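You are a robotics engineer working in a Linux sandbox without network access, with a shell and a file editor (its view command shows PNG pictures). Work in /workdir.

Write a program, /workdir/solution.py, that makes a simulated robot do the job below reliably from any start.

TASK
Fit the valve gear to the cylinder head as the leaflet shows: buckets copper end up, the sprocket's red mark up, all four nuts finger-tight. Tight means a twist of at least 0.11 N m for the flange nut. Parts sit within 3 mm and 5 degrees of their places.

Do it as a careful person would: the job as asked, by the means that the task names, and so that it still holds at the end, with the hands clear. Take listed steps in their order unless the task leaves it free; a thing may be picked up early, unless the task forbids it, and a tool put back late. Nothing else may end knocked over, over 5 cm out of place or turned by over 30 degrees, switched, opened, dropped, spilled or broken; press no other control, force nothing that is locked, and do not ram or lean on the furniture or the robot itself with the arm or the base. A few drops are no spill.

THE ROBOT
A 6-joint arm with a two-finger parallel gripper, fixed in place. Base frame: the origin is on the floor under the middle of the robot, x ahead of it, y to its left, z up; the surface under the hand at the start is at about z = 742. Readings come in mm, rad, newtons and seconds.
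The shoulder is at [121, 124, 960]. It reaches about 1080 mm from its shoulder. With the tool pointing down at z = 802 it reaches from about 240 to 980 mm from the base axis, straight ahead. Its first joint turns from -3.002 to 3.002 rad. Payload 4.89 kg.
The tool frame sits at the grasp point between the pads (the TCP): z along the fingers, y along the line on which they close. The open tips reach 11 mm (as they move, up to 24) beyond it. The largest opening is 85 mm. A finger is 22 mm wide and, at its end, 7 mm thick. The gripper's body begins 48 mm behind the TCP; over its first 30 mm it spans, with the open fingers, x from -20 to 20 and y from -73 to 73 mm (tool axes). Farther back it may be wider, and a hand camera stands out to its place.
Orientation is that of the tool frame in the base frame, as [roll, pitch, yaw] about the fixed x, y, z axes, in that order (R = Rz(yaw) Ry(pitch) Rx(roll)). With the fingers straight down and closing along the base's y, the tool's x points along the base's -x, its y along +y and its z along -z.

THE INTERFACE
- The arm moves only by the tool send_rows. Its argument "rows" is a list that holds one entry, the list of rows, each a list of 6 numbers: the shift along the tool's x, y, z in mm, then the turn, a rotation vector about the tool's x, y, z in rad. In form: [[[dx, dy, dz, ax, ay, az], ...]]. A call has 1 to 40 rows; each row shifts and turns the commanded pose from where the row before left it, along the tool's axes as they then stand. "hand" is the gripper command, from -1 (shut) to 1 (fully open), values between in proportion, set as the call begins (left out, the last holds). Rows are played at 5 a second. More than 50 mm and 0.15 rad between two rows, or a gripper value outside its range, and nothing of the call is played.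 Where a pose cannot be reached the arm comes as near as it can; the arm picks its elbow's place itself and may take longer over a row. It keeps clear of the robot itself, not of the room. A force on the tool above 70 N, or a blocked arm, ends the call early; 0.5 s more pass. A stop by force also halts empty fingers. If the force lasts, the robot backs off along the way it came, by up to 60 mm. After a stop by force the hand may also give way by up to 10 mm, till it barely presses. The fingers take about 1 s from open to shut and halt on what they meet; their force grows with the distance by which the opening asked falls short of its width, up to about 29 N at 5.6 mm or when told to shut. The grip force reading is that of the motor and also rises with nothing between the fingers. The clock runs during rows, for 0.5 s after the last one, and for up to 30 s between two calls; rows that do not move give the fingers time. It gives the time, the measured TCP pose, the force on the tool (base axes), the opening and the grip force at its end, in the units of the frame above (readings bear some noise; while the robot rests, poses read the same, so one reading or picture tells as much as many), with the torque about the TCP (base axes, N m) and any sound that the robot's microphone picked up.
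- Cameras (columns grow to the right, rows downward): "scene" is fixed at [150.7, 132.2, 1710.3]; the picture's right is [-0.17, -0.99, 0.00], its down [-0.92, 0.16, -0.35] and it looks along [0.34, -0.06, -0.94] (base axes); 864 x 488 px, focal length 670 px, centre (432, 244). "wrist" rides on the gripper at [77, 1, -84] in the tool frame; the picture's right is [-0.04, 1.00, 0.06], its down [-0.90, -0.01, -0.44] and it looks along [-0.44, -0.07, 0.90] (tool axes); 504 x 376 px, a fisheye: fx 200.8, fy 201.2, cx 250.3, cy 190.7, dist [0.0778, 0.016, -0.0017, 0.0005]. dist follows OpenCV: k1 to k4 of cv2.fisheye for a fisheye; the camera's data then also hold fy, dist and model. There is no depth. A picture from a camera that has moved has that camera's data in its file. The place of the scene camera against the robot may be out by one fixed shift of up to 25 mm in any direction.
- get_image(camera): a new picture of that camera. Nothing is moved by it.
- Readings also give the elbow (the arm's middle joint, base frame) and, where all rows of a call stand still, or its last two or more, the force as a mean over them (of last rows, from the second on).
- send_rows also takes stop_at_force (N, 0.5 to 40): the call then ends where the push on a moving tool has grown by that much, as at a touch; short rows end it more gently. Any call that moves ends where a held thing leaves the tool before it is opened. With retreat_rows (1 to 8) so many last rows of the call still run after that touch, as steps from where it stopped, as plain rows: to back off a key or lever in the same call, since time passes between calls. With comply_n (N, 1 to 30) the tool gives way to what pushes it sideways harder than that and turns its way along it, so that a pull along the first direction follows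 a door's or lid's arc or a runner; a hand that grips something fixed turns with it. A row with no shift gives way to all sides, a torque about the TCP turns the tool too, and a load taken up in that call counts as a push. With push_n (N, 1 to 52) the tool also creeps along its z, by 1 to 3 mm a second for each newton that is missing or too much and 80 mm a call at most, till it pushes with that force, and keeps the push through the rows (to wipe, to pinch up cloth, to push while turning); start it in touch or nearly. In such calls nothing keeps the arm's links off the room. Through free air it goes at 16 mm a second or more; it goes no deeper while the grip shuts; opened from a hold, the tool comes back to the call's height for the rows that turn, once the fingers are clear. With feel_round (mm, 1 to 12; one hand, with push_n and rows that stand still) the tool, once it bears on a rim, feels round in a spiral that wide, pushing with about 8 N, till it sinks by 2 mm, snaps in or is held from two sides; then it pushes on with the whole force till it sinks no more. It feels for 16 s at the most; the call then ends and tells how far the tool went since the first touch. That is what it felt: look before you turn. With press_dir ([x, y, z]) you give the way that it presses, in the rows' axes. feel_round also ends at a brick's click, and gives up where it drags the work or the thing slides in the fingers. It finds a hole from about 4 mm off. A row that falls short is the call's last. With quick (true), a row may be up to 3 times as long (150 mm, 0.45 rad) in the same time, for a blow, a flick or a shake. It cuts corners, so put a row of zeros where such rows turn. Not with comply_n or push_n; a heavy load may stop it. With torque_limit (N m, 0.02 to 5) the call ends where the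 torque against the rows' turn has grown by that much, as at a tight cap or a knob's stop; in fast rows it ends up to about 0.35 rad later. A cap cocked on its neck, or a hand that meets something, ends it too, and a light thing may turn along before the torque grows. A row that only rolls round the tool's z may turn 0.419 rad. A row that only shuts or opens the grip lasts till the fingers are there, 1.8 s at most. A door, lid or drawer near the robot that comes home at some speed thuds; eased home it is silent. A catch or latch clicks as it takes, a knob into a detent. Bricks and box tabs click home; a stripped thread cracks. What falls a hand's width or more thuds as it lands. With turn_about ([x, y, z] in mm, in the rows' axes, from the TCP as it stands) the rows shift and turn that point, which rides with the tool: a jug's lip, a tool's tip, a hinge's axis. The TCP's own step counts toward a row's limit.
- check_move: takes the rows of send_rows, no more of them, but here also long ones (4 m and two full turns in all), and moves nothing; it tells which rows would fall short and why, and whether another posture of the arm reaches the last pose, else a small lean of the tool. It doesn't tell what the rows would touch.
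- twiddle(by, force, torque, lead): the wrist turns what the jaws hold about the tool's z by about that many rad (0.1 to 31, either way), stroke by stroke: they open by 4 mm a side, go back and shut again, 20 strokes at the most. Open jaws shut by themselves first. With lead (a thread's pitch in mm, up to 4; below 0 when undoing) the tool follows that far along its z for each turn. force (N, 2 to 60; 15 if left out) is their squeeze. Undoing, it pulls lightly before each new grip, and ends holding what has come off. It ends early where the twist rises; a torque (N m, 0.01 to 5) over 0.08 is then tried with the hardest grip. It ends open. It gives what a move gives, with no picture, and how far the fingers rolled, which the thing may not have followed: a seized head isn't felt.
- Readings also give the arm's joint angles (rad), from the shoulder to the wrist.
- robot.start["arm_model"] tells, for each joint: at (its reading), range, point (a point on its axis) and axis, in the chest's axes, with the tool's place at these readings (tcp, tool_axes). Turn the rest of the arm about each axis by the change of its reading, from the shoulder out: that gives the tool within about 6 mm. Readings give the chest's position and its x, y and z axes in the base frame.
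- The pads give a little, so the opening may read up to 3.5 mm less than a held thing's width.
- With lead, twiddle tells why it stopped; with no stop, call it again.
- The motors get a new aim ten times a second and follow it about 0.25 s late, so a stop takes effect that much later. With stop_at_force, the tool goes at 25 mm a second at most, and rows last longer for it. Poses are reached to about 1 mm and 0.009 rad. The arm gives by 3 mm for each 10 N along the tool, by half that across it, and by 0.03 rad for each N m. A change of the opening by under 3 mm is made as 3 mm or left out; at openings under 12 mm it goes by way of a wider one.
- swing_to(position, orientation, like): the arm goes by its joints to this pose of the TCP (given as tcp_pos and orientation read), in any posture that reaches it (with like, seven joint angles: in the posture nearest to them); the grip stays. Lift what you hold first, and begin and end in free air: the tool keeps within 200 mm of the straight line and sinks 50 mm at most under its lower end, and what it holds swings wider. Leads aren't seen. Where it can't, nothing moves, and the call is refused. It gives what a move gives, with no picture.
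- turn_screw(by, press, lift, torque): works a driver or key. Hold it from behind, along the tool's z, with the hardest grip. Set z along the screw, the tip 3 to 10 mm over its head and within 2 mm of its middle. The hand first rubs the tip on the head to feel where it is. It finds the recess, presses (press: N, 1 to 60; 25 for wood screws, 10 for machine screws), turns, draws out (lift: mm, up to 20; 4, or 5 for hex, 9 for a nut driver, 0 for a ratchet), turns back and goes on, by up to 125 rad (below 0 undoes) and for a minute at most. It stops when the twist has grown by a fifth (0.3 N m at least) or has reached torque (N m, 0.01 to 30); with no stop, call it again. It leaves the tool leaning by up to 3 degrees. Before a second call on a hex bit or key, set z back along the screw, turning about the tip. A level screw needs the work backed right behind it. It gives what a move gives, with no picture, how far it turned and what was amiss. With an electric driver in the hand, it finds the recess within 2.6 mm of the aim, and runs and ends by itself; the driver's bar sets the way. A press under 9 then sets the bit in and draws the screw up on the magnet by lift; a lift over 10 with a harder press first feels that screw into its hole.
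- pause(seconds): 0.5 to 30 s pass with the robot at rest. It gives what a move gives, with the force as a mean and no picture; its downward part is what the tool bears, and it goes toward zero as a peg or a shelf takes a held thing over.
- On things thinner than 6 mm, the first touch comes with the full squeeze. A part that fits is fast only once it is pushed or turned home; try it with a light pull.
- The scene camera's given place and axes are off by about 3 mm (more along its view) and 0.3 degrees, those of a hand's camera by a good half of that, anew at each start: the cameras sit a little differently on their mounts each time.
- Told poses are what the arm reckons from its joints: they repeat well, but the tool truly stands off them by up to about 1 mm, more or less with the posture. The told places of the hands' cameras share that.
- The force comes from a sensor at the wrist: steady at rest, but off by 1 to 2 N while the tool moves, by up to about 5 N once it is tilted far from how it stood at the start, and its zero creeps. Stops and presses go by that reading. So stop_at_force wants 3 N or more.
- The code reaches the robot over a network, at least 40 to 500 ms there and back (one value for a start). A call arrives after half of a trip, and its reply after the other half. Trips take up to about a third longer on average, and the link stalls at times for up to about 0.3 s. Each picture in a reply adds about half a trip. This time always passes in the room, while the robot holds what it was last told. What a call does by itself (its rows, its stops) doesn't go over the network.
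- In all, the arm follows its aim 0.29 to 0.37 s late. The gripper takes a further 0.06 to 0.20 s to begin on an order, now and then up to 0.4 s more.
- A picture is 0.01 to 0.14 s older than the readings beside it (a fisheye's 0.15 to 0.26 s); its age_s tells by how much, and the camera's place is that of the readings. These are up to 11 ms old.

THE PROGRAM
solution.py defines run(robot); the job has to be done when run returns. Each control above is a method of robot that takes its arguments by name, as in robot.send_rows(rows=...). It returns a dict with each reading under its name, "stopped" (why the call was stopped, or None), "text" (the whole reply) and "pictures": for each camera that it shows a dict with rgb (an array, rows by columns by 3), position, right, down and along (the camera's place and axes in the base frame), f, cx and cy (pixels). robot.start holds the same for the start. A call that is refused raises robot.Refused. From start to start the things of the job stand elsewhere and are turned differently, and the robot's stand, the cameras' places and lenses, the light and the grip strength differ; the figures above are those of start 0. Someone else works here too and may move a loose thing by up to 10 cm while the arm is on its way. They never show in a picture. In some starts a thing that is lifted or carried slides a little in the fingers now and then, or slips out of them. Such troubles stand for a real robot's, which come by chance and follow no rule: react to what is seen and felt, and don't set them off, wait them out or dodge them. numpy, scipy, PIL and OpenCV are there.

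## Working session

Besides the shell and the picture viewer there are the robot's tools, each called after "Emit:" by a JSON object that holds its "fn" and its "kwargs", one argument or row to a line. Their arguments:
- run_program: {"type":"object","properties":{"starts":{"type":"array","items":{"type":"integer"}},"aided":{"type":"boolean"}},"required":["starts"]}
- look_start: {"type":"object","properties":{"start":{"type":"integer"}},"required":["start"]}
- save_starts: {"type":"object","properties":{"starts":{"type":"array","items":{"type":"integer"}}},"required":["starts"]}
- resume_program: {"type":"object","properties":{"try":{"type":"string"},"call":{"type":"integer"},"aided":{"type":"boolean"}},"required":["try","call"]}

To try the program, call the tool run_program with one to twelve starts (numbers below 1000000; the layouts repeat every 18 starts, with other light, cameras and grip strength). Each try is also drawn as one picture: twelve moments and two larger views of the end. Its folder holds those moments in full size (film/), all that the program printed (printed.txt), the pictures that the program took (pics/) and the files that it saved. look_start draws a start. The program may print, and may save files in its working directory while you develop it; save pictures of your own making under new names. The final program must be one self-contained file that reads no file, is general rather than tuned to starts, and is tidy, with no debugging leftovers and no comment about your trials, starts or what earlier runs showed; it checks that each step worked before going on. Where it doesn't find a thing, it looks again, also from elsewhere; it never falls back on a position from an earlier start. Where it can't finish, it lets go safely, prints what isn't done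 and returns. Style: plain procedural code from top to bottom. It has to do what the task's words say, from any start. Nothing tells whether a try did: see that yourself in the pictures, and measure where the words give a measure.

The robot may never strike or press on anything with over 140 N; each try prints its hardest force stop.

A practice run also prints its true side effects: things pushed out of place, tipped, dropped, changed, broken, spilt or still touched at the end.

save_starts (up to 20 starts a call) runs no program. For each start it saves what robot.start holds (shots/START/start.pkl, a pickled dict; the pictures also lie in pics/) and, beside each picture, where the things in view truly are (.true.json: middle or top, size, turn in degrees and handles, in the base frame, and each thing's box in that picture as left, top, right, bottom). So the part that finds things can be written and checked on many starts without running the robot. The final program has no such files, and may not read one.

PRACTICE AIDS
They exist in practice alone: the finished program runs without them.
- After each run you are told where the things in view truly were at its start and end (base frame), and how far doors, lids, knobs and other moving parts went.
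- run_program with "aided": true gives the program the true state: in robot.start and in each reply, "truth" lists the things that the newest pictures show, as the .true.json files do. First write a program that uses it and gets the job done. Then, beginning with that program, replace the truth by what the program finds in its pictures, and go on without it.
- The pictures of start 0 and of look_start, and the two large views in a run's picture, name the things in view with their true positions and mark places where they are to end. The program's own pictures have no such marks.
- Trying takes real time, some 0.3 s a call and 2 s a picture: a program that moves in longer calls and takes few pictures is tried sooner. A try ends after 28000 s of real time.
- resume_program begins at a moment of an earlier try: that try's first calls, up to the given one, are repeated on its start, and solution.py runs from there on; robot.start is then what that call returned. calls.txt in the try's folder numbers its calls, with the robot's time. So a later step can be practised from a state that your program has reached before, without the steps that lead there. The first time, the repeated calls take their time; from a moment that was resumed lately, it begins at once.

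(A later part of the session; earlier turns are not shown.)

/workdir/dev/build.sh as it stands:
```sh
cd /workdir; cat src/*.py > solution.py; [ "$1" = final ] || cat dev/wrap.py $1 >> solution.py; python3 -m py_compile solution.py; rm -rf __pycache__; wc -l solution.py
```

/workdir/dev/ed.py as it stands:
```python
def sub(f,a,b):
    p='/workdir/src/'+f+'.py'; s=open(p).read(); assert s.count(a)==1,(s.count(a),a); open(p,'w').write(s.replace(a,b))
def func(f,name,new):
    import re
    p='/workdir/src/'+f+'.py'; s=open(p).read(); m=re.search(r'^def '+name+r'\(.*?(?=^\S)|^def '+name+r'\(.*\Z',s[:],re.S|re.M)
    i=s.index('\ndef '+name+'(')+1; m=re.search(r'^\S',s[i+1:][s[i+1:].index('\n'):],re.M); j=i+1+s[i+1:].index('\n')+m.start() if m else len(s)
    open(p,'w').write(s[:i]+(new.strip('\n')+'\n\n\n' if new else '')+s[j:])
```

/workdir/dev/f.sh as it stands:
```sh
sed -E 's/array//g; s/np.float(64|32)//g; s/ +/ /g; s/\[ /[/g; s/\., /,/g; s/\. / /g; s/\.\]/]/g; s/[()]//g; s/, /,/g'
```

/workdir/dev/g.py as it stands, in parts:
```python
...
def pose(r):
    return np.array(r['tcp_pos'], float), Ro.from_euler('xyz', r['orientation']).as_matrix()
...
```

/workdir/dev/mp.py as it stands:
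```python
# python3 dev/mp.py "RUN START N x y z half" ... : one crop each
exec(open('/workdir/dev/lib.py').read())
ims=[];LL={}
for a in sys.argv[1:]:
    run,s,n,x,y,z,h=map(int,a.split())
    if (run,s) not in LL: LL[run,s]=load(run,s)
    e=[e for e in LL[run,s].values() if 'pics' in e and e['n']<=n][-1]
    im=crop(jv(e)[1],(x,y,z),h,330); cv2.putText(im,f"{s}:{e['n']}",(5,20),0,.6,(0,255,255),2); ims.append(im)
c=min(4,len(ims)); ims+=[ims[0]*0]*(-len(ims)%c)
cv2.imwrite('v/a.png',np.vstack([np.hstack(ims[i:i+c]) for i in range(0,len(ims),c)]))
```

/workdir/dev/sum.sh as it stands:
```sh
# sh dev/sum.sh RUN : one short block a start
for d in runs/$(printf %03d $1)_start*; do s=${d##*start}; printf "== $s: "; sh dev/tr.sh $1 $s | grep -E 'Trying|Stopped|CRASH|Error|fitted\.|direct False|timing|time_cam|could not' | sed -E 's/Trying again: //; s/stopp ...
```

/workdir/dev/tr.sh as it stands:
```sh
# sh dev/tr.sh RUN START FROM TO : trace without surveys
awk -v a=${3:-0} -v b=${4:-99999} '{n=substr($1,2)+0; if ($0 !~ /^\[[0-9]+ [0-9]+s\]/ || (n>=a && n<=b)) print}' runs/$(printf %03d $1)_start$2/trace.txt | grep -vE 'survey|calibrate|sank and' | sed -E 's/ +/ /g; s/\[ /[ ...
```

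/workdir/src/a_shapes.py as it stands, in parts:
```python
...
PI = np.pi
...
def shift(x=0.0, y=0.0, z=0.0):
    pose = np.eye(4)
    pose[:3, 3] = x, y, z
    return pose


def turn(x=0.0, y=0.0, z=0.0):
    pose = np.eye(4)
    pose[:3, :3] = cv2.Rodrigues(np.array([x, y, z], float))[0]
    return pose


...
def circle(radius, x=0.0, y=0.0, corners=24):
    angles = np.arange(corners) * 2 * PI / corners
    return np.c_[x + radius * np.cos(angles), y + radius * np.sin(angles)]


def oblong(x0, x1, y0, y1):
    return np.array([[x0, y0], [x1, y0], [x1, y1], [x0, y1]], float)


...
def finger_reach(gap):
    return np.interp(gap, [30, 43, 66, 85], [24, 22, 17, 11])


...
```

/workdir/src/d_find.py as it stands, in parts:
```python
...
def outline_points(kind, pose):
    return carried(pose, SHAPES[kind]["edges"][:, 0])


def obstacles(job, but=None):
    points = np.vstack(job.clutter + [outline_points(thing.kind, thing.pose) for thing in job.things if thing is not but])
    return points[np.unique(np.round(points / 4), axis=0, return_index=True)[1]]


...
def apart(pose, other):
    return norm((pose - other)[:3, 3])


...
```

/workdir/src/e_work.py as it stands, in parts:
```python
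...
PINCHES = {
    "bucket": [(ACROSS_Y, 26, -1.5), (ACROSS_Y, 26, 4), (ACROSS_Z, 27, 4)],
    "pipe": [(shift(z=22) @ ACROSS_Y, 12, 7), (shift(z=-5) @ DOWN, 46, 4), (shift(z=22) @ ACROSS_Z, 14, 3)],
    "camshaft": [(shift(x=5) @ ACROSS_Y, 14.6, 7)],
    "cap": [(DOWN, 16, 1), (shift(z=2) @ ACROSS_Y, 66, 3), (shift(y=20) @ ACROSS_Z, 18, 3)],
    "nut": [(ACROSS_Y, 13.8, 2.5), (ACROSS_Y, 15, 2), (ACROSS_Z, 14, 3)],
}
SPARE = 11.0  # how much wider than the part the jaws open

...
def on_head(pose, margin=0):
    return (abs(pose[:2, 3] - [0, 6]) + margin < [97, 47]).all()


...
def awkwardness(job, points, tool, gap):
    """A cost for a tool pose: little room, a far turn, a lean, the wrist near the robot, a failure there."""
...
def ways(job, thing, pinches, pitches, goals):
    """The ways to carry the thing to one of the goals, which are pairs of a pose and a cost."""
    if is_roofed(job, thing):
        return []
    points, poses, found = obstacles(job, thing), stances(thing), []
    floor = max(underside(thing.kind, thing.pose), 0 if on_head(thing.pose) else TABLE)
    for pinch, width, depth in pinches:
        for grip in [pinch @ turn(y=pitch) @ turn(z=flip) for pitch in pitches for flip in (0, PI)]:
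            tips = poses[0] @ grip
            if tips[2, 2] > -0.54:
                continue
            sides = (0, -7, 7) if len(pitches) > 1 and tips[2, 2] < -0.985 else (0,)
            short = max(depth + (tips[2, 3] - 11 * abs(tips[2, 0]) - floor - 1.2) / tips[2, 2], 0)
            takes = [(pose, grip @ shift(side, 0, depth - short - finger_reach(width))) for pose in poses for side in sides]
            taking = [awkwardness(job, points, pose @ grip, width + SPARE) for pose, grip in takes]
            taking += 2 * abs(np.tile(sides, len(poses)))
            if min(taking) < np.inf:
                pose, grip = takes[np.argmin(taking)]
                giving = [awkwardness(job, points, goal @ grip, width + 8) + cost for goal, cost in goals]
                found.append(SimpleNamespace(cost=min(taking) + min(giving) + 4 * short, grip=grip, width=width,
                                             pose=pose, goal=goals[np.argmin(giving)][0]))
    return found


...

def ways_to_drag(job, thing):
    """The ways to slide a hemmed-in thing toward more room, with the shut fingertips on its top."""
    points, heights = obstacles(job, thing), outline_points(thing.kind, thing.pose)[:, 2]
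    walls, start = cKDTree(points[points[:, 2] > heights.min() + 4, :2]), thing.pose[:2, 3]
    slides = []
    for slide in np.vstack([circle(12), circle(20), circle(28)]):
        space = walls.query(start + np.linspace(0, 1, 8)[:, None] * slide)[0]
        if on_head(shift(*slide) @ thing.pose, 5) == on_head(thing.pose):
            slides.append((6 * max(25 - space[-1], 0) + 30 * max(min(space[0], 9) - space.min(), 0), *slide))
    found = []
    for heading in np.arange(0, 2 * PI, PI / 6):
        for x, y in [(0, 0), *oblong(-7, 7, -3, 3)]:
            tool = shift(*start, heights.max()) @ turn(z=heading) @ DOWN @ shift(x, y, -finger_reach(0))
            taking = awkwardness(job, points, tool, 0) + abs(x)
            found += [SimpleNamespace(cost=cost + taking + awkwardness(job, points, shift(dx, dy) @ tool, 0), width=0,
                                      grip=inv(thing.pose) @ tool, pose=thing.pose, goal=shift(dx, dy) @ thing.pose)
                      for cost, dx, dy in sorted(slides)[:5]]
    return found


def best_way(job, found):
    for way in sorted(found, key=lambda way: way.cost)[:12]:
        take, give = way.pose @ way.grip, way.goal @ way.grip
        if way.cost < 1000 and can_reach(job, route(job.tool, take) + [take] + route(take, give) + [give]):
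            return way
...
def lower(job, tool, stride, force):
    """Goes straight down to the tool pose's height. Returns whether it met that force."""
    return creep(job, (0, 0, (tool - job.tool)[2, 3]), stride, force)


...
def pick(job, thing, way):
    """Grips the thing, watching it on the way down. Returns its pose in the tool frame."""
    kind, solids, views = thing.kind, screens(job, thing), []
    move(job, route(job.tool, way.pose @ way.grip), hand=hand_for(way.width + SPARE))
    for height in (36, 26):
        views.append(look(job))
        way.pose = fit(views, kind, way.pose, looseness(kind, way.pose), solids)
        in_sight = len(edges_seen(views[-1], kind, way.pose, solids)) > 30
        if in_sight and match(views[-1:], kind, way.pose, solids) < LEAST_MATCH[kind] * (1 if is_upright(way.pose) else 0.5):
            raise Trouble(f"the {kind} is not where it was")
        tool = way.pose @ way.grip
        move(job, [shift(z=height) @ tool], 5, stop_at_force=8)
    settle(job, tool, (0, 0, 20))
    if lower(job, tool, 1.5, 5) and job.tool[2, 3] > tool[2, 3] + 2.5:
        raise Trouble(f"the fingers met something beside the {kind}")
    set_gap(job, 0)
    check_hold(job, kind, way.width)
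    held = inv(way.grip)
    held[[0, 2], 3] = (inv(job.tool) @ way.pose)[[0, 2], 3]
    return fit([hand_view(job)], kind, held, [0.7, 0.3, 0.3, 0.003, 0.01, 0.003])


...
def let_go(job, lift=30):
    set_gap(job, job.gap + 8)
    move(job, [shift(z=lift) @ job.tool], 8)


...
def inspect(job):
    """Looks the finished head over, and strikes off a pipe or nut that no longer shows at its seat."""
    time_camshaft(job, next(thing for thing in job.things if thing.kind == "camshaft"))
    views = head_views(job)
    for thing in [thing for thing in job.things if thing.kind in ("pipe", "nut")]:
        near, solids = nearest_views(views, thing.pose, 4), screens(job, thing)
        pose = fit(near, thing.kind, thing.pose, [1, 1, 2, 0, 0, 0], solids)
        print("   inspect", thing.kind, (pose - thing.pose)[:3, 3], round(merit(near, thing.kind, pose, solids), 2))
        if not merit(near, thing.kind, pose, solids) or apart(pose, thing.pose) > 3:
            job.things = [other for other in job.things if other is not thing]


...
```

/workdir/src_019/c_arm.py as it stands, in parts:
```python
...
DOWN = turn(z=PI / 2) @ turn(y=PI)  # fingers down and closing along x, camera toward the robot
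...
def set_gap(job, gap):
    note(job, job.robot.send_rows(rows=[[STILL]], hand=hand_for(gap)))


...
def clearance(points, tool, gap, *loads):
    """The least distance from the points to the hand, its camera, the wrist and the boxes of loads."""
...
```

```bash
cd /workdir && cat > dev/q.py <<'E'
from ed import *
sub('e_work','SPARE = 11.0 ','SPARE = 8.0 ')
sub('e_work','goal @ grip, width + 8)','goal @ grip, width + SPARE)')
sub('e_work','set_gap(job, job.gap + 8)','set_gap(job, job.gap + SPARE)')
sub('e_work','''            short = max(depth + (tips[2, 3] - 11 * abs(tips[2, 0]) - floor - 1.2) / tips[2, 2], 0)
''','''            corner = tips[2, 3] - abs(tips[2, :2]) @ [11, width / 2 + 8]
            short = max(depth + (corner - floor - 1.2) / tips[2, 2], 0)
''')
sub('e_work','''    if lower(job, tool, 1.5, 5) and job.tool[2, 3] > tool[2, 3] + 2.5:
''','''    if lower(job, tool, 1.5, 5) and lower(job, shift(z=1.5) @ tool, 0.7, 5) and job.tool[2, 3] > tool[2, 3] + 3:
''')
func('e_work','ways_to_drag','''
def ways_to_drag(job, thing):
    """The ways to slide a hemmed-in thing toward more room, with the shut fingertips on its top."""
    points, heights = obstacles(job, thing), outline_points(thing.kind, thing.pose)[:, 2]
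    walls, start = cKDTree(points[points[:, 2] > heights.min() + 4, :2]), thing.pose[:2, 3]
    gap = PINCHES[thing.kind][0][1] + SPARE
    grips = [shift(*thing.pose[:3, 3]) @ turn(z=heading) @ DOWN @ shift(z=-21) for heading in np.arange(0, PI, PI / 6)]
    slides = []
    for slide in np.vstack([circle(length, corners=16) for length in (6, 10, 15, 21, 28)]):
        space = walls.query(start + np.linspace(0, 1, 8)[:, None] * slide)[0]
        if on_head(shift(*slide) @ thing.pose, 5) == on_head(thing.pose):
            jaws = max(clearance(points, shift(*slide) @ grip, gap) for grip in grips)
            scraping = max(min(space[0], 9) - space.min(), 0)
            slides.append((3 * max(25 - space[-1], 0) + 5 * max(8 - jaws, 0) + 30 * scraping, *slide))
    found = []
    for heading in np.arange(0, 2 * PI, PI / 6):
        for x, y in [(0, 0), *oblong(-7, 7, -3, 3)]:
            tool = shift(*start, heights.max()) @ turn(z=heading) @ DOWN @ shift(x, y, -finger_reach(0))
            taking = awkwardness(job, points, tool, 0) + abs(x)
            found += [SimpleNamespace(cost=cost + taking + awkwardness(job, points, shift(dx, dy) @ tool, 0), width=0,
                                      grip=inv(thing.pose) @ tool, pose=thing.pose, goal=shift(dx, dy) @ thing.pose)
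                      for cost, dx, dy in sorted(slides)[:5]]
    return found
''')
sub('e_work','apart(pose, thing.pose) > 3:','apart(pose, thing.pose) > 4:')
E
cd dev && python3 q.py && cd .. && cat dev/t17.py
```

```text
# planner on cramped fallen poses: python3 dev/t17.py kind where n
exec(open('/workdir/dev/lib.py').read())
import warnings; warnings.simplefilter('ignore')
def can_reach(job,poses): return True
kind,where,N=sys.argv[1],sys.argv[2],int(sys.argv[3]); rng=np.random.default_rng(1); from collections import Counter; C=Counter()
c=pickle.load(open('dev/cases/17_105_83.pkl','rb')); T0=time.time()
for k in range(N):
    job,_=jv(c['now'][0]); job.bad_grips=[]; job.mishaps=0; thing=[t for t in job.things if t.kind==kind and t.loose][0]
    for kk in list(SEATS)[:list(SEATS).index(kind)]:
        for t,st in zip([t for t in job.things if t.kind==kk],SEATS[kk]): t.pose=st
    pts=obstacles(job,thing); ri=rng.choice([0,1,1,2]) if kind!='pipe' else 1; S=screens(job,thing); tree=cKDTree(pts[pts[:,2]>-44,:2])
    while True:
        xy=rng.uniform([-92,-36],[92,48]) if where=='head' else rng.uniform([-270,-220],[150,90])
        p=shift(*xy,0 if where=='head' else PLATE if (abs(xy)<[124,61]).all() else TABLE)@turn(z=rng.uniform(0,7))@RESTS[kind][ri][0]
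        o=outline_points(kind,p)+[0,0,.7]
        if not any((o@s[:,:3].T<s[:,3]).all(1).any() for s in S) and tree.query(o[:,:2])[0].min()<6: break
    thing.pose=p; out=[]; worst=20; direct=False; job.part=thing
    try:
        for step in range(6):
            job.detours=step; way,direct=plan(job,thing,SEATS[kind][0]); sp=SPARE*(way.width>0); r=room(pts,way.pose@way.grip,way.width+sp); r2=room(pts,way.goal@way.grip,way.width+sp*8/11) ; worst=min(worst,r,r2)
            out.append(f"c{way.cost:.0f} r{r:.0f}/{r2:.0f} w{way.width} z{way.goal[2,2]:.1f}")
            if direct: break
            thing.pose=way.goal if not(kind=='nut' and is_upright(way.goal) and way.width) else shift(*way.goal[:2,3],-45)
    except Trouble as t: out.append('NO WAY')
    ok=direct and worst>-1.5; C[bool(ok)]+=1
    if not ok: print(kind,ri,p[:3,3].round(),p[:3,2].round(1),' > '.join(out[:4]))
print(kind,where,dict(C),f'{time.time()-T0:.0f}s')
```

```bash
cd /workdir && sed -i 's/sp\*8\/11/sp/' dev/t17.py && ( (timeout 280 python3 dev/t17.py nut head 24; timeout 280 python3 dev/t17.py bucket side 16) > /tmp/a.txt 2>&1 & (timeout 560 python3 dev/t17.py nut side 24) > /tmp/b.txt 2>&1; wait; cat /tmp/a.txt /tmp/b.txt | sh dev/f.sh)
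```

```text
nut 1 [-3 46 7] [0.9 0.4 -0.2] NO WAY
nut 1 [23 29 7] [-0.4 -0.9 -0.2] c130 r2/1 w0 z-0.2 > c101 r2/2 w0 z-0.2 > c104 r2/1 w0 z-0.2 > c96 r1/3 w0 z-0.2
nut 1 [-13 22 7] [0.5 0.9 -0.2] c188 r-0/1 w0 z-0.2 > c95 r2/3 w0 z-0.2 > c96 r3/2 w0 z-0.2 > c94 r2/3 w0 z-0.2
nut head {True: 21,False: 3} 198s
bucket side {True: 16} 50s
nut 2 [115 -6 -40] [-0 -0 -1] NO WAY
nut 1 [109 2 -39] [0 -1 -0.2] NO WAY
nut 1 [111 14 -39] [0.3 0.9 -0.2] NO WAY
nut side {True: 21,False: 3} 93s
```

```bash
cd /workdir && sh dev/build.sh
```

```text
1470 solution.py
```

Emit:
{"fn": "run_program", "kwargs": {
  "starts": [110,111,112,113,114,115,116,117,118,119,120,121]
}}

```text
start 110: the program ran to its end; ended at 2429 s after 862 calls; force stops 0; side effects: none; picture: runs/021_start110/film.png
truly, at the start (base frame, mm): tappet bucket middle [485.0, -223.0, 758.0], turned 45.0 degrees; tappet bucket middle [399.0, -334.0, 758.0], turned -99.0 degrees; tappet bucket middle [628.0, -433.0, 758.0], turned -95.0 degrees; tappet bucket middle [514.0, -376.0, 758.0], turned -119.0 degrees; camshaft middle [180.0, -456.0, 763.0], turned 57.0 degrees; bearing cap middle [450.0, -617.0, 754.0], turned 147.0 degrees; bearing cap middle [139.0, -600.0, 754.0], turned 104.0 degrees; oil pipe middle [439.0, -274.0, 778.0], turned -142.0 degrees; flange nut middle [140.0, -654.0, 752.0], turned -75.0 degrees; flange nut middle [165.0, -689.0, 752.0], turned 116.0 degrees; flange nut middle [249.0, -595.0, 752.0], turned 0.0 degrees; flange nut middle [265.0, -687.0, 752.0], turned -104.0 degrees; valve gear leaflet middle [546.0, -735.0, 877.0], turned -132.0 degrees; scrap tray middle [92.0, -740.0, 760.0], turned -141.0 degrees
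truly, at the end (base frame, mm): tappet bucket middle [387.0, -499.0, 792.0], turned 14.0 degrees; tappet bucket middle [308.0, -561.0, 792.0], turned -157.0 degrees; camshaft middle [359.0, -521.0, 818.0], turned -142.0 degrees; bearing cap middle [329.0, -546.0, 828.0], turned 37.0 degrees; bearing cap middle [407.0, -483.0, 828.0], turned -142.0 degrees; oil pipe middle [394.0, -548.0, 812.0], turned -142.0 degrees; flange nut middle [422.0, -503.0, 844.0], turned -15.0 degrees; flange nut middle [392.0, -465.0, 844.0], turned 156.0 degrees; flange nut middle [314.0, -526.0, 844.0], turned 96.0 degrees; flange nut middle [343.0, -564.0, 844.0], turned -66.0 degrees; valve gear leaflet middle [546.0, -735.0, 877.0], turned -132.0 degrees; scrap tray middle [92.0, -740.0, 760.0], turned -141.0 degrees

start 111: the program ran to its end; ended at 3330 s after 996 calls; force stops 0; side effects: none; picture: runs/021_start111/film.png
truly, at the start (base frame, mm): tappet bucket middle [466.0, -115.0, 760.0], turned -116.0 degrees; tappet bucket middle [351.0, -239.0, 760.0], turned -73.0 degrees; tappet bucket middle [568.0, -366.0, 760.0], turned 44.0 degrees; tappet bucket middle [520.0, -319.0, 760.0], turned 145.0 degrees; camshaft middle [192.0, -294.0, 769.0], turned -154.0 degrees; bearing cap middle [236.0, -490.0, 756.0], turned -119.0 degrees; bearing cap middle [167.0, -596.0, 756.0], turned -3.0 degrees; oil pipe middle [414.0, -165.0, 780.0], turned -138.0 degrees; flange nut middle [257.0, -388.0, 754.0], turned 82.0 degrees; flange nut middle [395.0, -496.0, 754.0], turned 151.0 degrees; flange nut middle [85.0, -488.0, 754.0], turned -157.0 degrees; flange nut middle [270.0, -603.0, 754.0], turned -172.0 degrees; valve gear leaflet middle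 [495.0, -618.0, 880.0], turned -143.0 degrees
truly, at the end (base frame, mm): tappet bucket middle [304.0, -461.0, 794.0], turned -124.0 degrees; tappet bucket middle [378.0, -393.0, 794.0], turned 52.0 degrees; camshaft middle [352.0, -418.0, 821.0], turned -138.0 degrees; bearing cap middle [323.0, -444.0, 830.0], turned -138.0 degrees; bearing cap middle [397.0, -377.0, 830.0], turned 43.0 degrees; oil pipe middle [390.0, -442.0, 814.0], turned 42.0 degrees; flange nut middle [339.0, -462.0, 846.0], turned 74.0 degrees; flange nut middle [381.0, -359.0, 846.0], turned -44.0 degrees; flange nut middle [307.0, -426.0, 846.0], turned -98.0 degrees; flange nut middle [413.0, -394.0, 846.0], turned -168.0 degrees; valve gear leaflet middle [495.0, -618.0, 880.0], turned -143.0 degrees

start 112: the program ran to its end; ended at 1349 s after 325 calls; force stops 0; side effects: none; picture: runs/021_start112/film.png
truly, at the start (base frame, mm): tappet bucket middle [273.0, 680.0, 747.0], turned -84.0 degrees; tappet bucket middle [365.0, 380.0, 747.0], turned -23.0 degrees; tappet bucket middle [197.0, 556.0, 747.0], turned -69.0 degrees; tappet bucket middle [212.0, 493.0, 747.0], turned -56.0 degrees; camshaft middle [251.0, 399.0, 768.0], turned -38.0 degrees; bearing cap middle [376.0, 652.0, 742.0], turned 74.0 degrees; bearing cap middle [499.0, 393.0, 742.0], turned 164.0 degrees; oil pipe middle [106.0, 525.0, 766.0], turned -38.0 degrees; flange nut middle [385.0, 336.0, 740.0], turned 126.0 degrees; flange nut middle [255.0, 491.0, 740.0], turned 152.0 degrees; flange nut middle [382.0, 293.0, 740.0], turned 122.0 degrees; flange nut middle [432.0, 559.0, 740.0], turned 54.0 degrees; scrap tray middle [663.0, 326.0, 748.0], turned -29.0 degrees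; filter cover middle [684.0, 100.0, 768.0], turned 12.0 degrees
truly, at the end (base frame, mm): tappet bucket middle [337.0, 528.0, 781.0], turned 173.0 degrees; tappet bucket middle [416.0, 467.0, 781.0], turned -97.0 degrees; tappet bucket middle [298.0, 559.0, 781.0], turned 7.0 degrees; tappet bucket middle [376.0, 498.0, 781.0], turned -146.0 degrees; camshaft middle [366.0, 506.0, 807.0], turned -38.0 degrees; bearing cap middle [317.0, 544.0, 816.0], turned 142.0 degrees; bearing cap middle [396.0, 482.0, 816.0], turned 142.0 degrees; oil pipe middle [383.0, 548.0, 800.0], turned 142.0 degrees; flange nut middle [411.0, 501.0, 832.0], turned 139.0 degrees; flange nut middle [332.0, 563.0, 832.0], turned 125.0 degrees; flange nut middle [381.0, 464.0, 832.0], turned 116.0 degrees; flange nut middle [303.0, 525.0, 832.0], turned 35.0 degrees; valve gear leaflet middle [529.0, 700.0, 866.0], turned -39.0 degrees; scrap tray middle [663.0, 326.0, 748.0], turned -29.0 degrees

start 113: the program ran to its end; ended at 1348 s after 349 calls; force stops 0; side effects: none; picture: runs/021_start113/film.png
truly, at the start (base frame, mm): tappet bucket middle [637.0, -282.0, 752.0], turned -50.0 degrees; tappet bucket middle [407.0, -423.0, 752.0], turned 19.0 degrees; tappet bucket middle [766.0, -258.0, 752.0], turned 178.0 degrees; tappet bucket middle [677.0, -448.0, 752.0], turned 156.0 degrees; camshaft middle [410.0, -324.0, 772.0], turned -128.0 degrees; bearing cap middle [363.0, -547.0, 747.0], turned 38.0 degrees; bearing cap middle [555.0, -569.0, 747.0], turned 27.0 degrees; oil pipe middle [537.0, -181.0, 771.0], turned -128.0 degrees; flange nut middle [330.0, -500.0, 745.0], turned 89.0 degrees; flange nut middle [405.0, -522.0, 745.0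], turned -49.0 degrees; flange nut middle [495.0, -298.0, 745.0], turned -121.0 degrees; flange nut middle [316.0, -420.0, 745.0], turned -61.0 degrees; filter cover middle [116.0, -651.0, 773.0], turned -87.0 degrees; scrap tray middle [293.0, -693.0, 753.0], turned -151.0 degrees
truly, at the end (base frame, mm): tappet bucket middle [539.0, -412.0, 786.0], turned -140.0 degrees; tappet bucket middle [476.0, -490.0, 786.0], turned -74.0 degrees; tappet bucket middle [507.0, -451.0, 786.0], turned 74.0 degrees; tappet bucket middle [570.0, -373.0, 786.0], turned 84.0 degrees; camshaft middle [516.0, -441.0, 812.0], turned -128.0 degrees; bearing cap middle [492.0, -471.0, 821.0], turned 51.0 degrees; bearing cap middle [554.0, -392.0, 821.0], turned 51.0 degrees; oil pipe middle [558.0, -458.0, 805.0], turned 51.0 degrees; flange nut middle [473.0, -456.0, 837.0], turned 106.0 degrees; flange nut middle [573.0, -407.0, 837.0], turned -144.0 degrees; flange nut middle [511.0, -485.0, 837.0], turned -144.0 degrees; flange nut middle [536.0, -377.0, 837.0], turned -37.0 degrees; valve gear leaflet middle [729.0, -618.0, 871.0], turned -121.0 degrees; scrap tray middle [293.0, -693.0, 753.0], turned -151.0 degrees

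start 114: the program ran to its end; ended at 1336 s after 389 calls; force stops 0; side effects: none; picture: runs/021_start114/film.png
truly, at the start (base frame, mm): tappet bucket middle [78.0, 602.0, 749.0], turned -82.0 degrees; tappet bucket middle [144.0, 412.0, 749.0], turned 90.0 degrees; tappet bucket middle [161.0, 668.0, 749.0], turned -119.0 degrees; tappet bucket middle [64.0, 555.0, 749.0], turned 76.0 degrees; camshaft middle [137.0, 348.0, 769.0], turned -42.0 degrees; bearing cap middle [258.0, 229.0, 744.0], turned 37.0 degrees; bearing cap middle [383.0, 213.0, 744.0], turned -104.0 degrees; oil pipe middle [1.0, 483.0, 768.0], turned -42.0 degrees; flange nut middle [259.0, 146.0, 742.0], turned -78.0 degrees; flange nut middle [234.0, 359.0, 742.0], turned 56.0 degrees; flange nut middle [350.0, 519.0, 742.0], turned 81.0 degrees; flange nut middle [403.0, 352.0, 742.0], turned -36.0 degrees; valve gear leaflet middle [465.0, 587.0, 868.0], turned -44.0 degrees; scrap tray middle [499.0, 259.0, 750.0], turned 18.0 degrees; large yellow gear middle [-32.0, 663.0, 742.0], turned -56.0 degrees; pillar nut middle [26.0, 739.0, 742.0], turned -3.0 degrees
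truly, at the end (base frame, mm): tappet bucket middle [231.0, 472.0, 783.0], turned -23.0 degrees; tappet bucket middle [306.0, 405.0, 783.0], turned -11.0 degrees; camshaft middle [259.0, 448.0, 809.0], turned -42.0 degrees; bearing cap middle [213.0, 489.0, 818.0], turned 138.0 degrees; bearing cap middle [287.0, 422.0, 818.0], turned -42.0 degrees; oil pipe middle [279.0, 488.0, 802.0], turned -42.0 degrees; flange nut middle [229.0, 506.0, 834.0], turned -57.0 degrees; flange nut middle [271.0, 404.0, 834.0], turned 50.0 degrees; flange nut middle [303.0, 440.0, 834.0], turned 82.0 degrees; flange nut middle [197.0, 471.0, 834.0], turned -12.0 degrees; valve gear leaflet middle [465.0, 587.0, 868.0], turned -44.0 degrees; scrap tray middle [499.0, 259.0, 750.0], turned 18.0 degrees

start 115: the program ran to its end; ended at 1561 s after 441 calls; force stops 0; side effects: none; picture: runs/021_start115/film.png
truly, at the start (base frame, mm): tappet bucket middle [484.0, -74.0, 753.0], turned 111.0 degrees; tappet bucket middle [660.0, -209.0, 753.0], turned 174.0 degrees; tappet bucket middle [597.0, -132.0, 753.0], turned 173.0 degrees; tappet bucket middle [705.0, -179.0, 753.0], turned -118.0 degrees; camshaft middle [426.0, -203.0, 774.0], turned -132.0 degrees; bearing cap middle [411.0, -488.0, 749.0], turned 176.0 degrees; bearing cap middle [254.0, -389.0, 749.0], turned -33.0 degrees; oil pipe middle [561.0, -67.0, 773.0], turned -132.0 degrees; flange nut middle [315.0, -280.0, 747.0], turned -71.0 degrees; flange nut middle [442.0, -274.0, 747.0], turned -115.0 degrees; flange nut middle [340.0, -324.0, 747.0], turned -124.0 degrees; flange nut middle [650.0, -323.0, 747.0], turned 57.0 degrees; large red gear middle [657.0, 122.0, 747.0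], turned -94.0 degrees; large blue gear middle [722.0, 167.0, 747.0], turned -77.0 degrees; large yellow gear middle [697.0, -6.0, 747.0], turned -82.0 degrees
truly, at the end (base frame, mm): tappet bucket middle [515.0, -335.0, 787.0], turned 14.0 degrees; tappet bucket middle [482.0, -372.0, 787.0], turned -6.0 degrees; tappet bucket middle [549.0, -298.0, 787.0], turned 67.0 degrees; tappet bucket middle [582.0, -260.0, 787.0], turned -55.0 degrees; camshaft middle [525.0, -325.0, 814.0], turned -132.0 degrees; bearing cap middle [499.0, -354.0, 823.0], turned -132.0 degrees; bearing cap middle [565.0, -279.0, 823.0], turned 48.0 degrees; oil pipe middle [565.0, -345.0, 807.0], turned 48.0 degrees; flange nut middle [583.0, -295.0, 839.0], turned -55.0 degrees; flange nut middle [481.0, -337.0, 839.0], turned -121.0 degrees; flange nut middle [548.0, -263.0, 839.0], turned -99.0 degrees; flange nut middle [517.0, -369.0, 839.0], turned 55.0 degrees; valve gear leaflet middle [738.0, -440.0, 873.0], turned -135.0 degrees; scrap tray middle [303.0, -572.0, 755.0], turned -131.0 degrees

start 116: the program ran to its end; ended at 1431 s after 418 calls; force stops 0; side effects: none; picture: runs/021_start116/film.png
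truly, at the start (base frame, mm): tappet bucket middle [481.0, -308.0, 752.0], turned 110.0 degrees; tappet bucket middle [359.0, -381.0, 752.0], turned -173.0 degrees; tappet bucket middle [627.0, -275.0, 752.0], turned 31.0 degrees; tappet bucket middle [568.0, -368.0, 752.0], turned -82.0 degrees; camshaft middle [299.0, -338.0, 772.0], turned -130.0 degrees; bearing cap middle [107.0, -591.0, 747.0], turned -106.0 degrees; bearing cap middle [238.0, -546.0, 747.0], turned -136.0 degrees; oil pipe middle [430.0, -198.0, 771.0], turned -130.0 degrees; flange nut middle [253.0, -484.0, 745.0], turned -19.0 degrees; flange nut middle [120.0, -508.0, 745.0], turned -126.0 degrees; flange nut middle [274.0, -676.0, 745.0], turned -133.0 degrees; flange nut middle [403.0, -588.0, 745.0], turned -100.0 degrees; large yellow gear middle [557.0, -125.0, 745.0], turned -176.0 degrees; large red gear middle [510.0, -37.0, 745.0], turned -119.0 degrees; chain sprocket middle [683.0, -107.0, 746.0], turned -78.0 degrees; large blue gear middle [675.0, 0.0, 745.0], turned 177.0 degrees
truly, at the end (base frame, mm): tappet bucket middle [425.0, -428.0, 786.0], turned 61.0 degrees; tappet bucket middle [361.0, -505.0, 786.0], turned 97.0 degrees; tappet bucket middle [393.0, -467.0, 786.0], turned -62.0 degrees; tappet bucket middle [457.0, -391.0, 786.0], turned -162.0 degrees; camshaft middle [402.0, -456.0, 812.0], turned -130.0 degrees; bearing cap middle [441.0, -409.0, 821.0], turned -129.0 degrees; bearing cap middle [377.0, -486.0, 821.0], turned -130.0 degrees; oil pipe middle [443.0, -477.0, 805.0], turned -130.0 degrees; flange nut middle [359.0, -471.0, 837.0], turned -10.0 degrees; flange nut middle [395.0, -502.0, 837.0], turned -79.0 degrees; flange nut middle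 [423.0, -394.0, 837.0], turned -90.0 degrees; flange nut middle [460.0, -425.0, 837.0], turned 70.0 degrees; valve gear leaflet middle [617.0, -605.0, 871.0], turned -128.0 degrees

start 117: the program ran to its end; ended at 1397 s after 357 calls; force stops 0; side effects: none; picture: runs/021_start117/film.png
truly, at the start (base frame, mm): tappet bucket middle [523.0, -122.0, 762.0], turned -168.0 degrees; tappet bucket middle [426.0, -183.0, 762.0], turned -56.0 degrees; tappet bucket middle [745.0, -129.0, 762.0], turned 76.0 degrees; tappet bucket middle [663.0, -231.0, 762.0], turned -164.0 degrees; camshaft middle [363.0, -156.0, 783.0], turned -131.0 degrees; bearing cap middle [331.0, -410.0, 758.0], turned -150.0 degrees; bearing cap middle [222.0, -307.0, 758.0], turned -35.0 degrees; oil pipe middle [497.0, -20.0, 782.0], turned -131.0 degrees; flange nut middle [549.0, -327.0, 756.0], turned 43.0 degrees; flange nut middle [320.0, -457.0, 756.0], turned 155.0 degrees; flange nut middle [165.0, -448.0, 756.0], turned 85.0 degrees; flange nut middle [404.0, -404.0, 756.0], turned -71.0 degrees; scrap tray middle [263.0, -549.0, 764.0], turned -124.0 degrees; filter cover middle [16.0, -502.0, 784.0], turned -121.0 degrees
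truly, at the end (base frame, mm): tappet bucket middle [488.0, -250.0, 796.0], turned 149.0 degrees; tappet bucket middle [421.0, -325.0, 796.0], turned -146.0 degrees; tappet bucket middle [454.0, -288.0, 796.0], turned -30.0 degrees; tappet bucket middle [520.0, -212.0, 796.0], turned -89.0 degrees; camshaft middle [463.0, -277.0, 823.0], turned -131.0 degrees; bearing cap middle [438.0, -307.0, 832.0], turned -132.0 degrees; bearing cap middle [504.0, -232.0, 832.0], turned 49.0 degrees; oil pipe middle [504.0, -298.0, 816.0], turned 49.0 degrees; flange nut middle [420.0, -291.0, 848.0], turned 47.0 degrees; flange nut middle [486.0, -216.0, 848.0], turned -162.0 degrees; flange nut middle [522.0, -247.0, 848.0], turned 100.0 degrees; flange nut middle [456.0, -322.0, 848.0], turned 158.0 degrees; valve gear leaflet middle [702.0, -409.0, 882.0], turned -124.0 degrees; scrap tray middle [263.0, -549.0, 764.0], turned -124.0 degrees

start 118: the program ran to its end; ended at 1468 s after 379 calls; force stops 0; side effects: none; picture: runs/021_start118/film.png
truly, at the start (base frame, mm): tappet bucket middle [550.0, -77.0, 751.0], turned 127.0 degrees; tappet bucket middle [605.0, -201.0, 751.0], turned -147.0 degrees; tappet bucket middle [691.0, -190.0, 751.0], turned -83.0 degrees; tappet bucket middle [505.0, -196.0, 751.0], turned -28.0 degrees; camshaft middle [447.0, -86.0, 756.0], turned 45.0 degrees; bearing cap middle [364.0, -515.0, 746.0], turned -55.0 degrees; bearing cap middle [251.0, -445.0, 746.0], turned 29.0 degrees; oil pipe middle [486.0, -121.0, 770.0], turned -133.0 degrees; flange nut middle [259.0, -343.0, 744.0], turned -45.0 degrees; flange nut middle [143.0, -481.0, 744.0], turned -144.0 degrees; flange nut middle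 [346.0, -378.0, 744.0], turned -37.0 degrees; flange nut middle [197.0, -375.0, 744.0], turned -99.0 degrees; valve gear leaflet middle [614.0, -520.0, 870.0], turned -141.0 degrees
truly, at the end (base frame, mm): tappet bucket middle [504.0, -315.0, 785.0], turned 10.0 degrees; tappet bucket middle [471.0, -352.0, 785.0], turned 104.0 degrees; tappet bucket middle [437.0, -388.0, 785.0], turned 171.0 degrees; tappet bucket middle [402.0, -425.0, 785.0], turned -124.0 degrees; camshaft middle [447.0, -378.0, 811.0], turned -133.0 degrees; bearing cap middle [487.0, -333.0, 820.0], turned 47.0 degrees; bearing cap middle [420.0, -406.0, 820.0], turned 48.0 degrees; oil pipe middle [486.0, -399.0, 804.0], turned 47.0 degrees; flange nut middle [505.0, -349.0, 836.0], turned -22.0 degrees; flange nut middle [437.0, -423.0, 836.0], turned -83.0 degrees; flange nut middle [470.0, -317.0, 836.0], turned -14.0 degrees; flange nut middle [402.0, -390.0, 836.0], turned -56.0 degrees; valve gear leaflet middle [614.0, -520.0, 870.0], turned -141.0 degrees; scrap tray middle [209.0, -618.0, 752.0], turned -148.0 degrees

start 119: the program ran to its end; ended at 1404 s after 629 calls; force stops 0; side effects: none; picture: runs/021_start119/film.png
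truly, at the start (base frame, mm): tappet bucket middle [439.0, -267.0, 753.0], turned -41.0 degrees; tappet bucket middle [351.0, -308.0, 753.0], turned 3.0 degrees; tappet bucket middle [631.0, -483.0, 753.0], turned 34.0 degrees; tappet bucket middle [540.0, -329.0, 753.0], turned 49.0 degrees; camshaft middle [263.0, -432.0, 758.0], turned -120.0 degrees; bearing cap middle [367.0, -686.0, 748.0], turned -94.0 degrees; bearing cap middle [243.0, -623.0, 748.0], turned -11.0 degrees; oil pipe middle [505.0, -257.0, 772.0], turned -137.0 degrees; flange nut middle [319.0, -569.0, 746.0], turned -12.0 degrees; flange nut middle [383.0, -444.0, 746.0], turned -172.0 degrees; flange nut middle [542.0, -367.0, 746.0], turned -52.0 degrees; flange nut middle [303.0, -691.0, 746.0], turned 173.0 degrees; large red gear middle [649.0, -165.0, 746.0], turned -147.0 degrees; large yellow gear middle [688.0, -283.0, 746.0], turned -152.0 degrees; chain sprocket middle [753.0, -190.0, 747.0], turned -138.0 degrees; large blue gear middle [748.0, -99.0, 746.0], turned -113.0 degrees
truly, at the end (base frame, mm): tappet bucket middle [434.0, -520.0, 787.0], turned -145.0 degrees; tappet bucket middle [397.0, -554.0, 787.0], turned -72.0 degrees; tappet bucket middle [471.0, -486.0, 787.0], turned -60.0 degrees; tappet bucket middle [508.0, -452.0, 787.0], turned -27.0 degrees; camshaft middle [444.0, -510.0, 813.0], turned -137.0 degrees; bearing cap middle [489.0, -468.0, 822.0], turned -137.0 degrees; bearing cap middle [416.0, -537.0, 822.0], turned 43.0 degrees; oil pipe middle [483.0, -535.0, 806.0], turned 43.0 degrees; flange nut middle [319.0, -569.0, 746.0], turned -12.0 degrees; flange nut middle [383.0, -444.0, 746.0], turned -172.0 degrees; flange nut middle [473.0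, -451.0, 838.0], turned -58.0 degrees; flange nut middle [475.0, -673.0, 747.0], turned 18.0 degrees; valve gear leaflet middle [579.0, -744.0, 872.0], turned -137.0 degrees; scrap tray middle [142.0, -752.0, 754.0], turned -177.0 degrees

start 120: the program ran to its end; ended at 1415 s after 400 calls; force stops 0; side effects: none; picture: runs/021_start120/film.png
truly, at the start (base frame, mm): tappet bucket middle [603.0, -232.0, 752.0], turned -165.0 degrees; tappet bucket middle [211.0, -470.0, 752.0], turned 125.0 degrees; tappet bucket middle [523.0, -273.0, 752.0], turned -145.0 degrees; tappet bucket middle [375.0, -372.0, 752.0], turned -39.0 degrees; camshaft middle [647.0, -355.0, 758.0], turned -145.0 degrees; bearing cap middle [487.0, -502.0, 748.0], turned 113.0 degrees; bearing cap middle [327.0, -769.0, 748.0], turned 101.0 degrees; oil pipe middle [474.0, -214.0, 772.0], turned -139.0 degrees; flange nut middle [326.0, -417.0, 746.0], turned -126.0 degrees; flange nut middle [432.0, -553.0, 746.0], turned 23.0 degrees; flange nut middle [294.0, -528.0, 746.0], turned 133.0 degrees; flange nut middle [373.0, -600.0, 746.0], turned 55.0 degrees; valve gear leaflet middle [639.0, -617.0, 872.0], turned -143.0 degrees
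truly, at the end (base frame, mm): tappet bucket middle [357.0, -506.0, 786.0], turned 75.0 degrees; tappet bucket middle [433.0, -441.0, 786.0], turned 120.0 degrees; camshaft middle [405.0, -465.0, 813.0], turned -139.0 degrees; bearing cap middle [376.0, -490.0, 822.0], turned 41.0 degrees; bearing cap middle [452.0, -425.0, 822.0], turned -140.0 degrees; oil pipe middle [443.0, -490.0, 806.0], turned 41.0 degrees; flange nut middle [361.0, -472.0, 838.0], turned -143.0 degrees; flange nut middle [436.0, -406.0, 838.0], turned 62.0 degrees; flange nut middle [392.0, -508.0, 838.0], turned 25.0 degrees; flange nut middle [468.0, -443.0, 838.0], turned 71.0 degrees; valve gear leaflet middle [639.0, -617.0, 872.0], turned -143.0 degrees; scrap tray middle [100.0, -654.0, 754.0], turned -117.0 degrees

start 121: the program ran to its end; ended at 1315 s after 322 calls; force stops 0; side effects: none; picture: runs/021_start121/film.png
truly, at the start (base frame, mm): tappet bucket middle [574.0, -297.0, 759.0], turned -60.0 degrees; tappet bucket middle [483.0, -174.0, 759.0], turned 161.0 degrees; tappet bucket middle [554.0, -350.0, 759.0], turned 67.0 degrees; tappet bucket middle [437.0, -201.0, 759.0], turned -153.0 degrees; camshaft middle [314.0, -246.0, 780.0], turned -134.0 degrees; bearing cap middle [262.0, -434.0, 754.0], turned -76.0 degrees; bearing cap middle [347.0, -300.0, 754.0], turned 138.0 degrees; oil pipe middle [453.0, -114.0, 778.0], turned -134.0 degrees; flange nut middle [185.0, -432.0, 752.0], turned -86.0 degrees; flange nut middle [250.0, -394.0, 752.0], turned 150.0 degrees; flange nut middle [202.0, -390.0, 752.0], turned 154.0 degrees; flange nut middle [295.0, -605.0, 752.0], turned -59.0 degrees; large yellow gear middle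 [559.0, -40.0, 752.0], turned -153.0 degrees; large red gear middle [563.0, 64.0, 752.0], turned -143.0 degrees; chain sprocket middle [690.0, -45.0, 753.0], turned -134.0 degrees; large blue gear middle [628.0, 114.0, 752.0], turned -170.0 degrees
truly, at the end (base frame, mm): tappet bucket middle [434.0, -345.0, 793.0], turned -136.0 degrees; tappet bucket middle [468.0, -309.0, 793.0], turned 33.0 degrees; tappet bucket middle [399.0, -380.0, 793.0], turned -28.0 degrees; camshaft middle [409.0, -371.0, 819.0], turned -134.0 degrees; bearing cap middle [451.0, -327.0, 828.0], turned -134.0 degrees; bearing cap middle [382.0, -399.0, 828.0], turned -133.0 degrees; oil pipe middle [448.0, -392.0, 813.0], turned 46.0 degrees; flange nut middle [468.0, -343.0, 844.0], turned -54.0 degrees; flange nut middle [399.0, -415.0, 844.0], turned 152.0 degrees; flange nut middle [364.0, -382.0, 844.0], turned -165.0 degrees; flange nut middle [434.0, -310.0, 844.0], turned -35.0 degrees; valve gear leaflet middle [562.0, -592.0, 878.0], turned -125.0 degrees
```

```bash
cd /workdir && cp -r src src_021 && sh dev/sum.sh 21 1100; python3 dev/cases.py 21 | sh dev/f.sh | cut -c1-140
```

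```text
== 110: [154] DROP [232] roll 10.1 0.59 [242] roll -0.1 0.58 [252] DROP [333] plan cap 56 w 66 room 0.5 [480] DROP [581] hand met something [849] roll -0.0 0.61 [861] fitted. 

== 111: [48] DROP [83] bucket is not where it was [153] fingers met something beside bucket [223] fingers met something beside bucket [295] fingers met something beside bucket [425] plan bucket 25 w 26 room 20.0 [457] plan bucket 18 w 26 room 20.0 [551] roll 15.6 0.77 [561] roll -0.5 0.77 [585] plan cap 7 w 66 room 7.4 [625] DROP [658] plan cap 472 w 66 room 20.0 [672] DROP [833] plan cap 30 w 66 room 20.0 [983] roll -0.2 0.78 [995] fitted. 

== 112: [166] roll -1.2 0.73 [312] roll -0.8 0.74 [324] fitted. 

== 113: [177] roll 4.4 0.62 [187] roll -0.8 0.62 [336] roll -0.6 0.66 [348] fitted. 

== 114: [84] bucket is not where it was [202] roll -0.1 0.75 [273] plan nut 6 w 15 room 20.0 [376] roll -0.1 0.74 [388] fitted. 

== 115: [92] DROP [146] plan bucket 19 w 26 room 20.0 [245] roll -0.3 0.76 [257] DROP [428] roll -1.1 0.75 [440] fitted. 

== 116: [155] roll -0.0 0.77 [234] DROP [318] plan nut 174 w 14 room 3.0 [348] plan nut 6 w 15 room 20.0 [405] roll -0.1 0.77 [417] fitted. 

== 117: [166] roll -0.5 0.67 [171] cap is not where it was [344] roll -0.6 0.66 [356] fitted. 

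== 118: [168] roll 17.3 0.74 [178] roll 1.0 0.75 [225] plan nut 14 w 15 room 4.1 [229] nut is not where it was [366] roll 0.3 0.76 [378] fitted. 

== 119: [166] roll 5.1 0.7 [176] roll -0.5 0.71 [232] DROP [314] plan nut 62 w 15 room 0.8 [323] jaws do not hold nut as they should [355] there is no way to take nut [418] plan nut 280 w 15 room -1.5 [423] hand met something [486] plan nut 320 w 15 room -1.7 [490] hand met something [552] there is no way to take nut [615] plan nut 352 w 15 room -1.6 [626] DROP [628] Stopped: a nut could not be fitted Not fitted: 3 x nut. [629] The hand could not be drawn back: arm fell short 

== 120: [164] roll 12.7 0.76 [174] roll 0.5 0.73 [176] plan cap 8 w 66 room 6.4 [249] nut is not where it was [387] roll -0.6 0.72 [399] fitted. 

== 121: [166] roll 0.6 0.65 [309] roll 0.4 0.65 [321] fitted. 

21 110 154 pipe None [[-205,-147,-19],'0.90']
21 110 252 cap None [[339,71,-43],'hing',[-19,123,-43],'0.81',[-23,106,-43],'0.87']
21 110 480 nut None [[28,22,17],'hing',[-200,-146,-45],'hing',[37,-176,-45],'hing',[-50,22,17],'hing',[106,19,17],'hing']
21 111 48 bucket None [[-203,-20,-38],'0.76']
21 111 625 cap None [[189,-14,-43],'0.89']
21 111 672 cap None [[-286,1,-43],'0.82',[-115,22,-43],'hing',[-278,1,-43],'0.82',[34,22,19],'hing',[-20,-185,-43],'hing',[-200,-143,-43],'h
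21 115 92 bucket None [[-191,31,-38],'0.94']
21 115 257 cap None [[242,-181,-44],'1.10']
21 116 234 nut None [[14,-118,-45],'0.78']
21 119 232 nut None [[-203,-143,-45],'hing',[34,22,17],'hing',[112,16,-45],'0.88']
```

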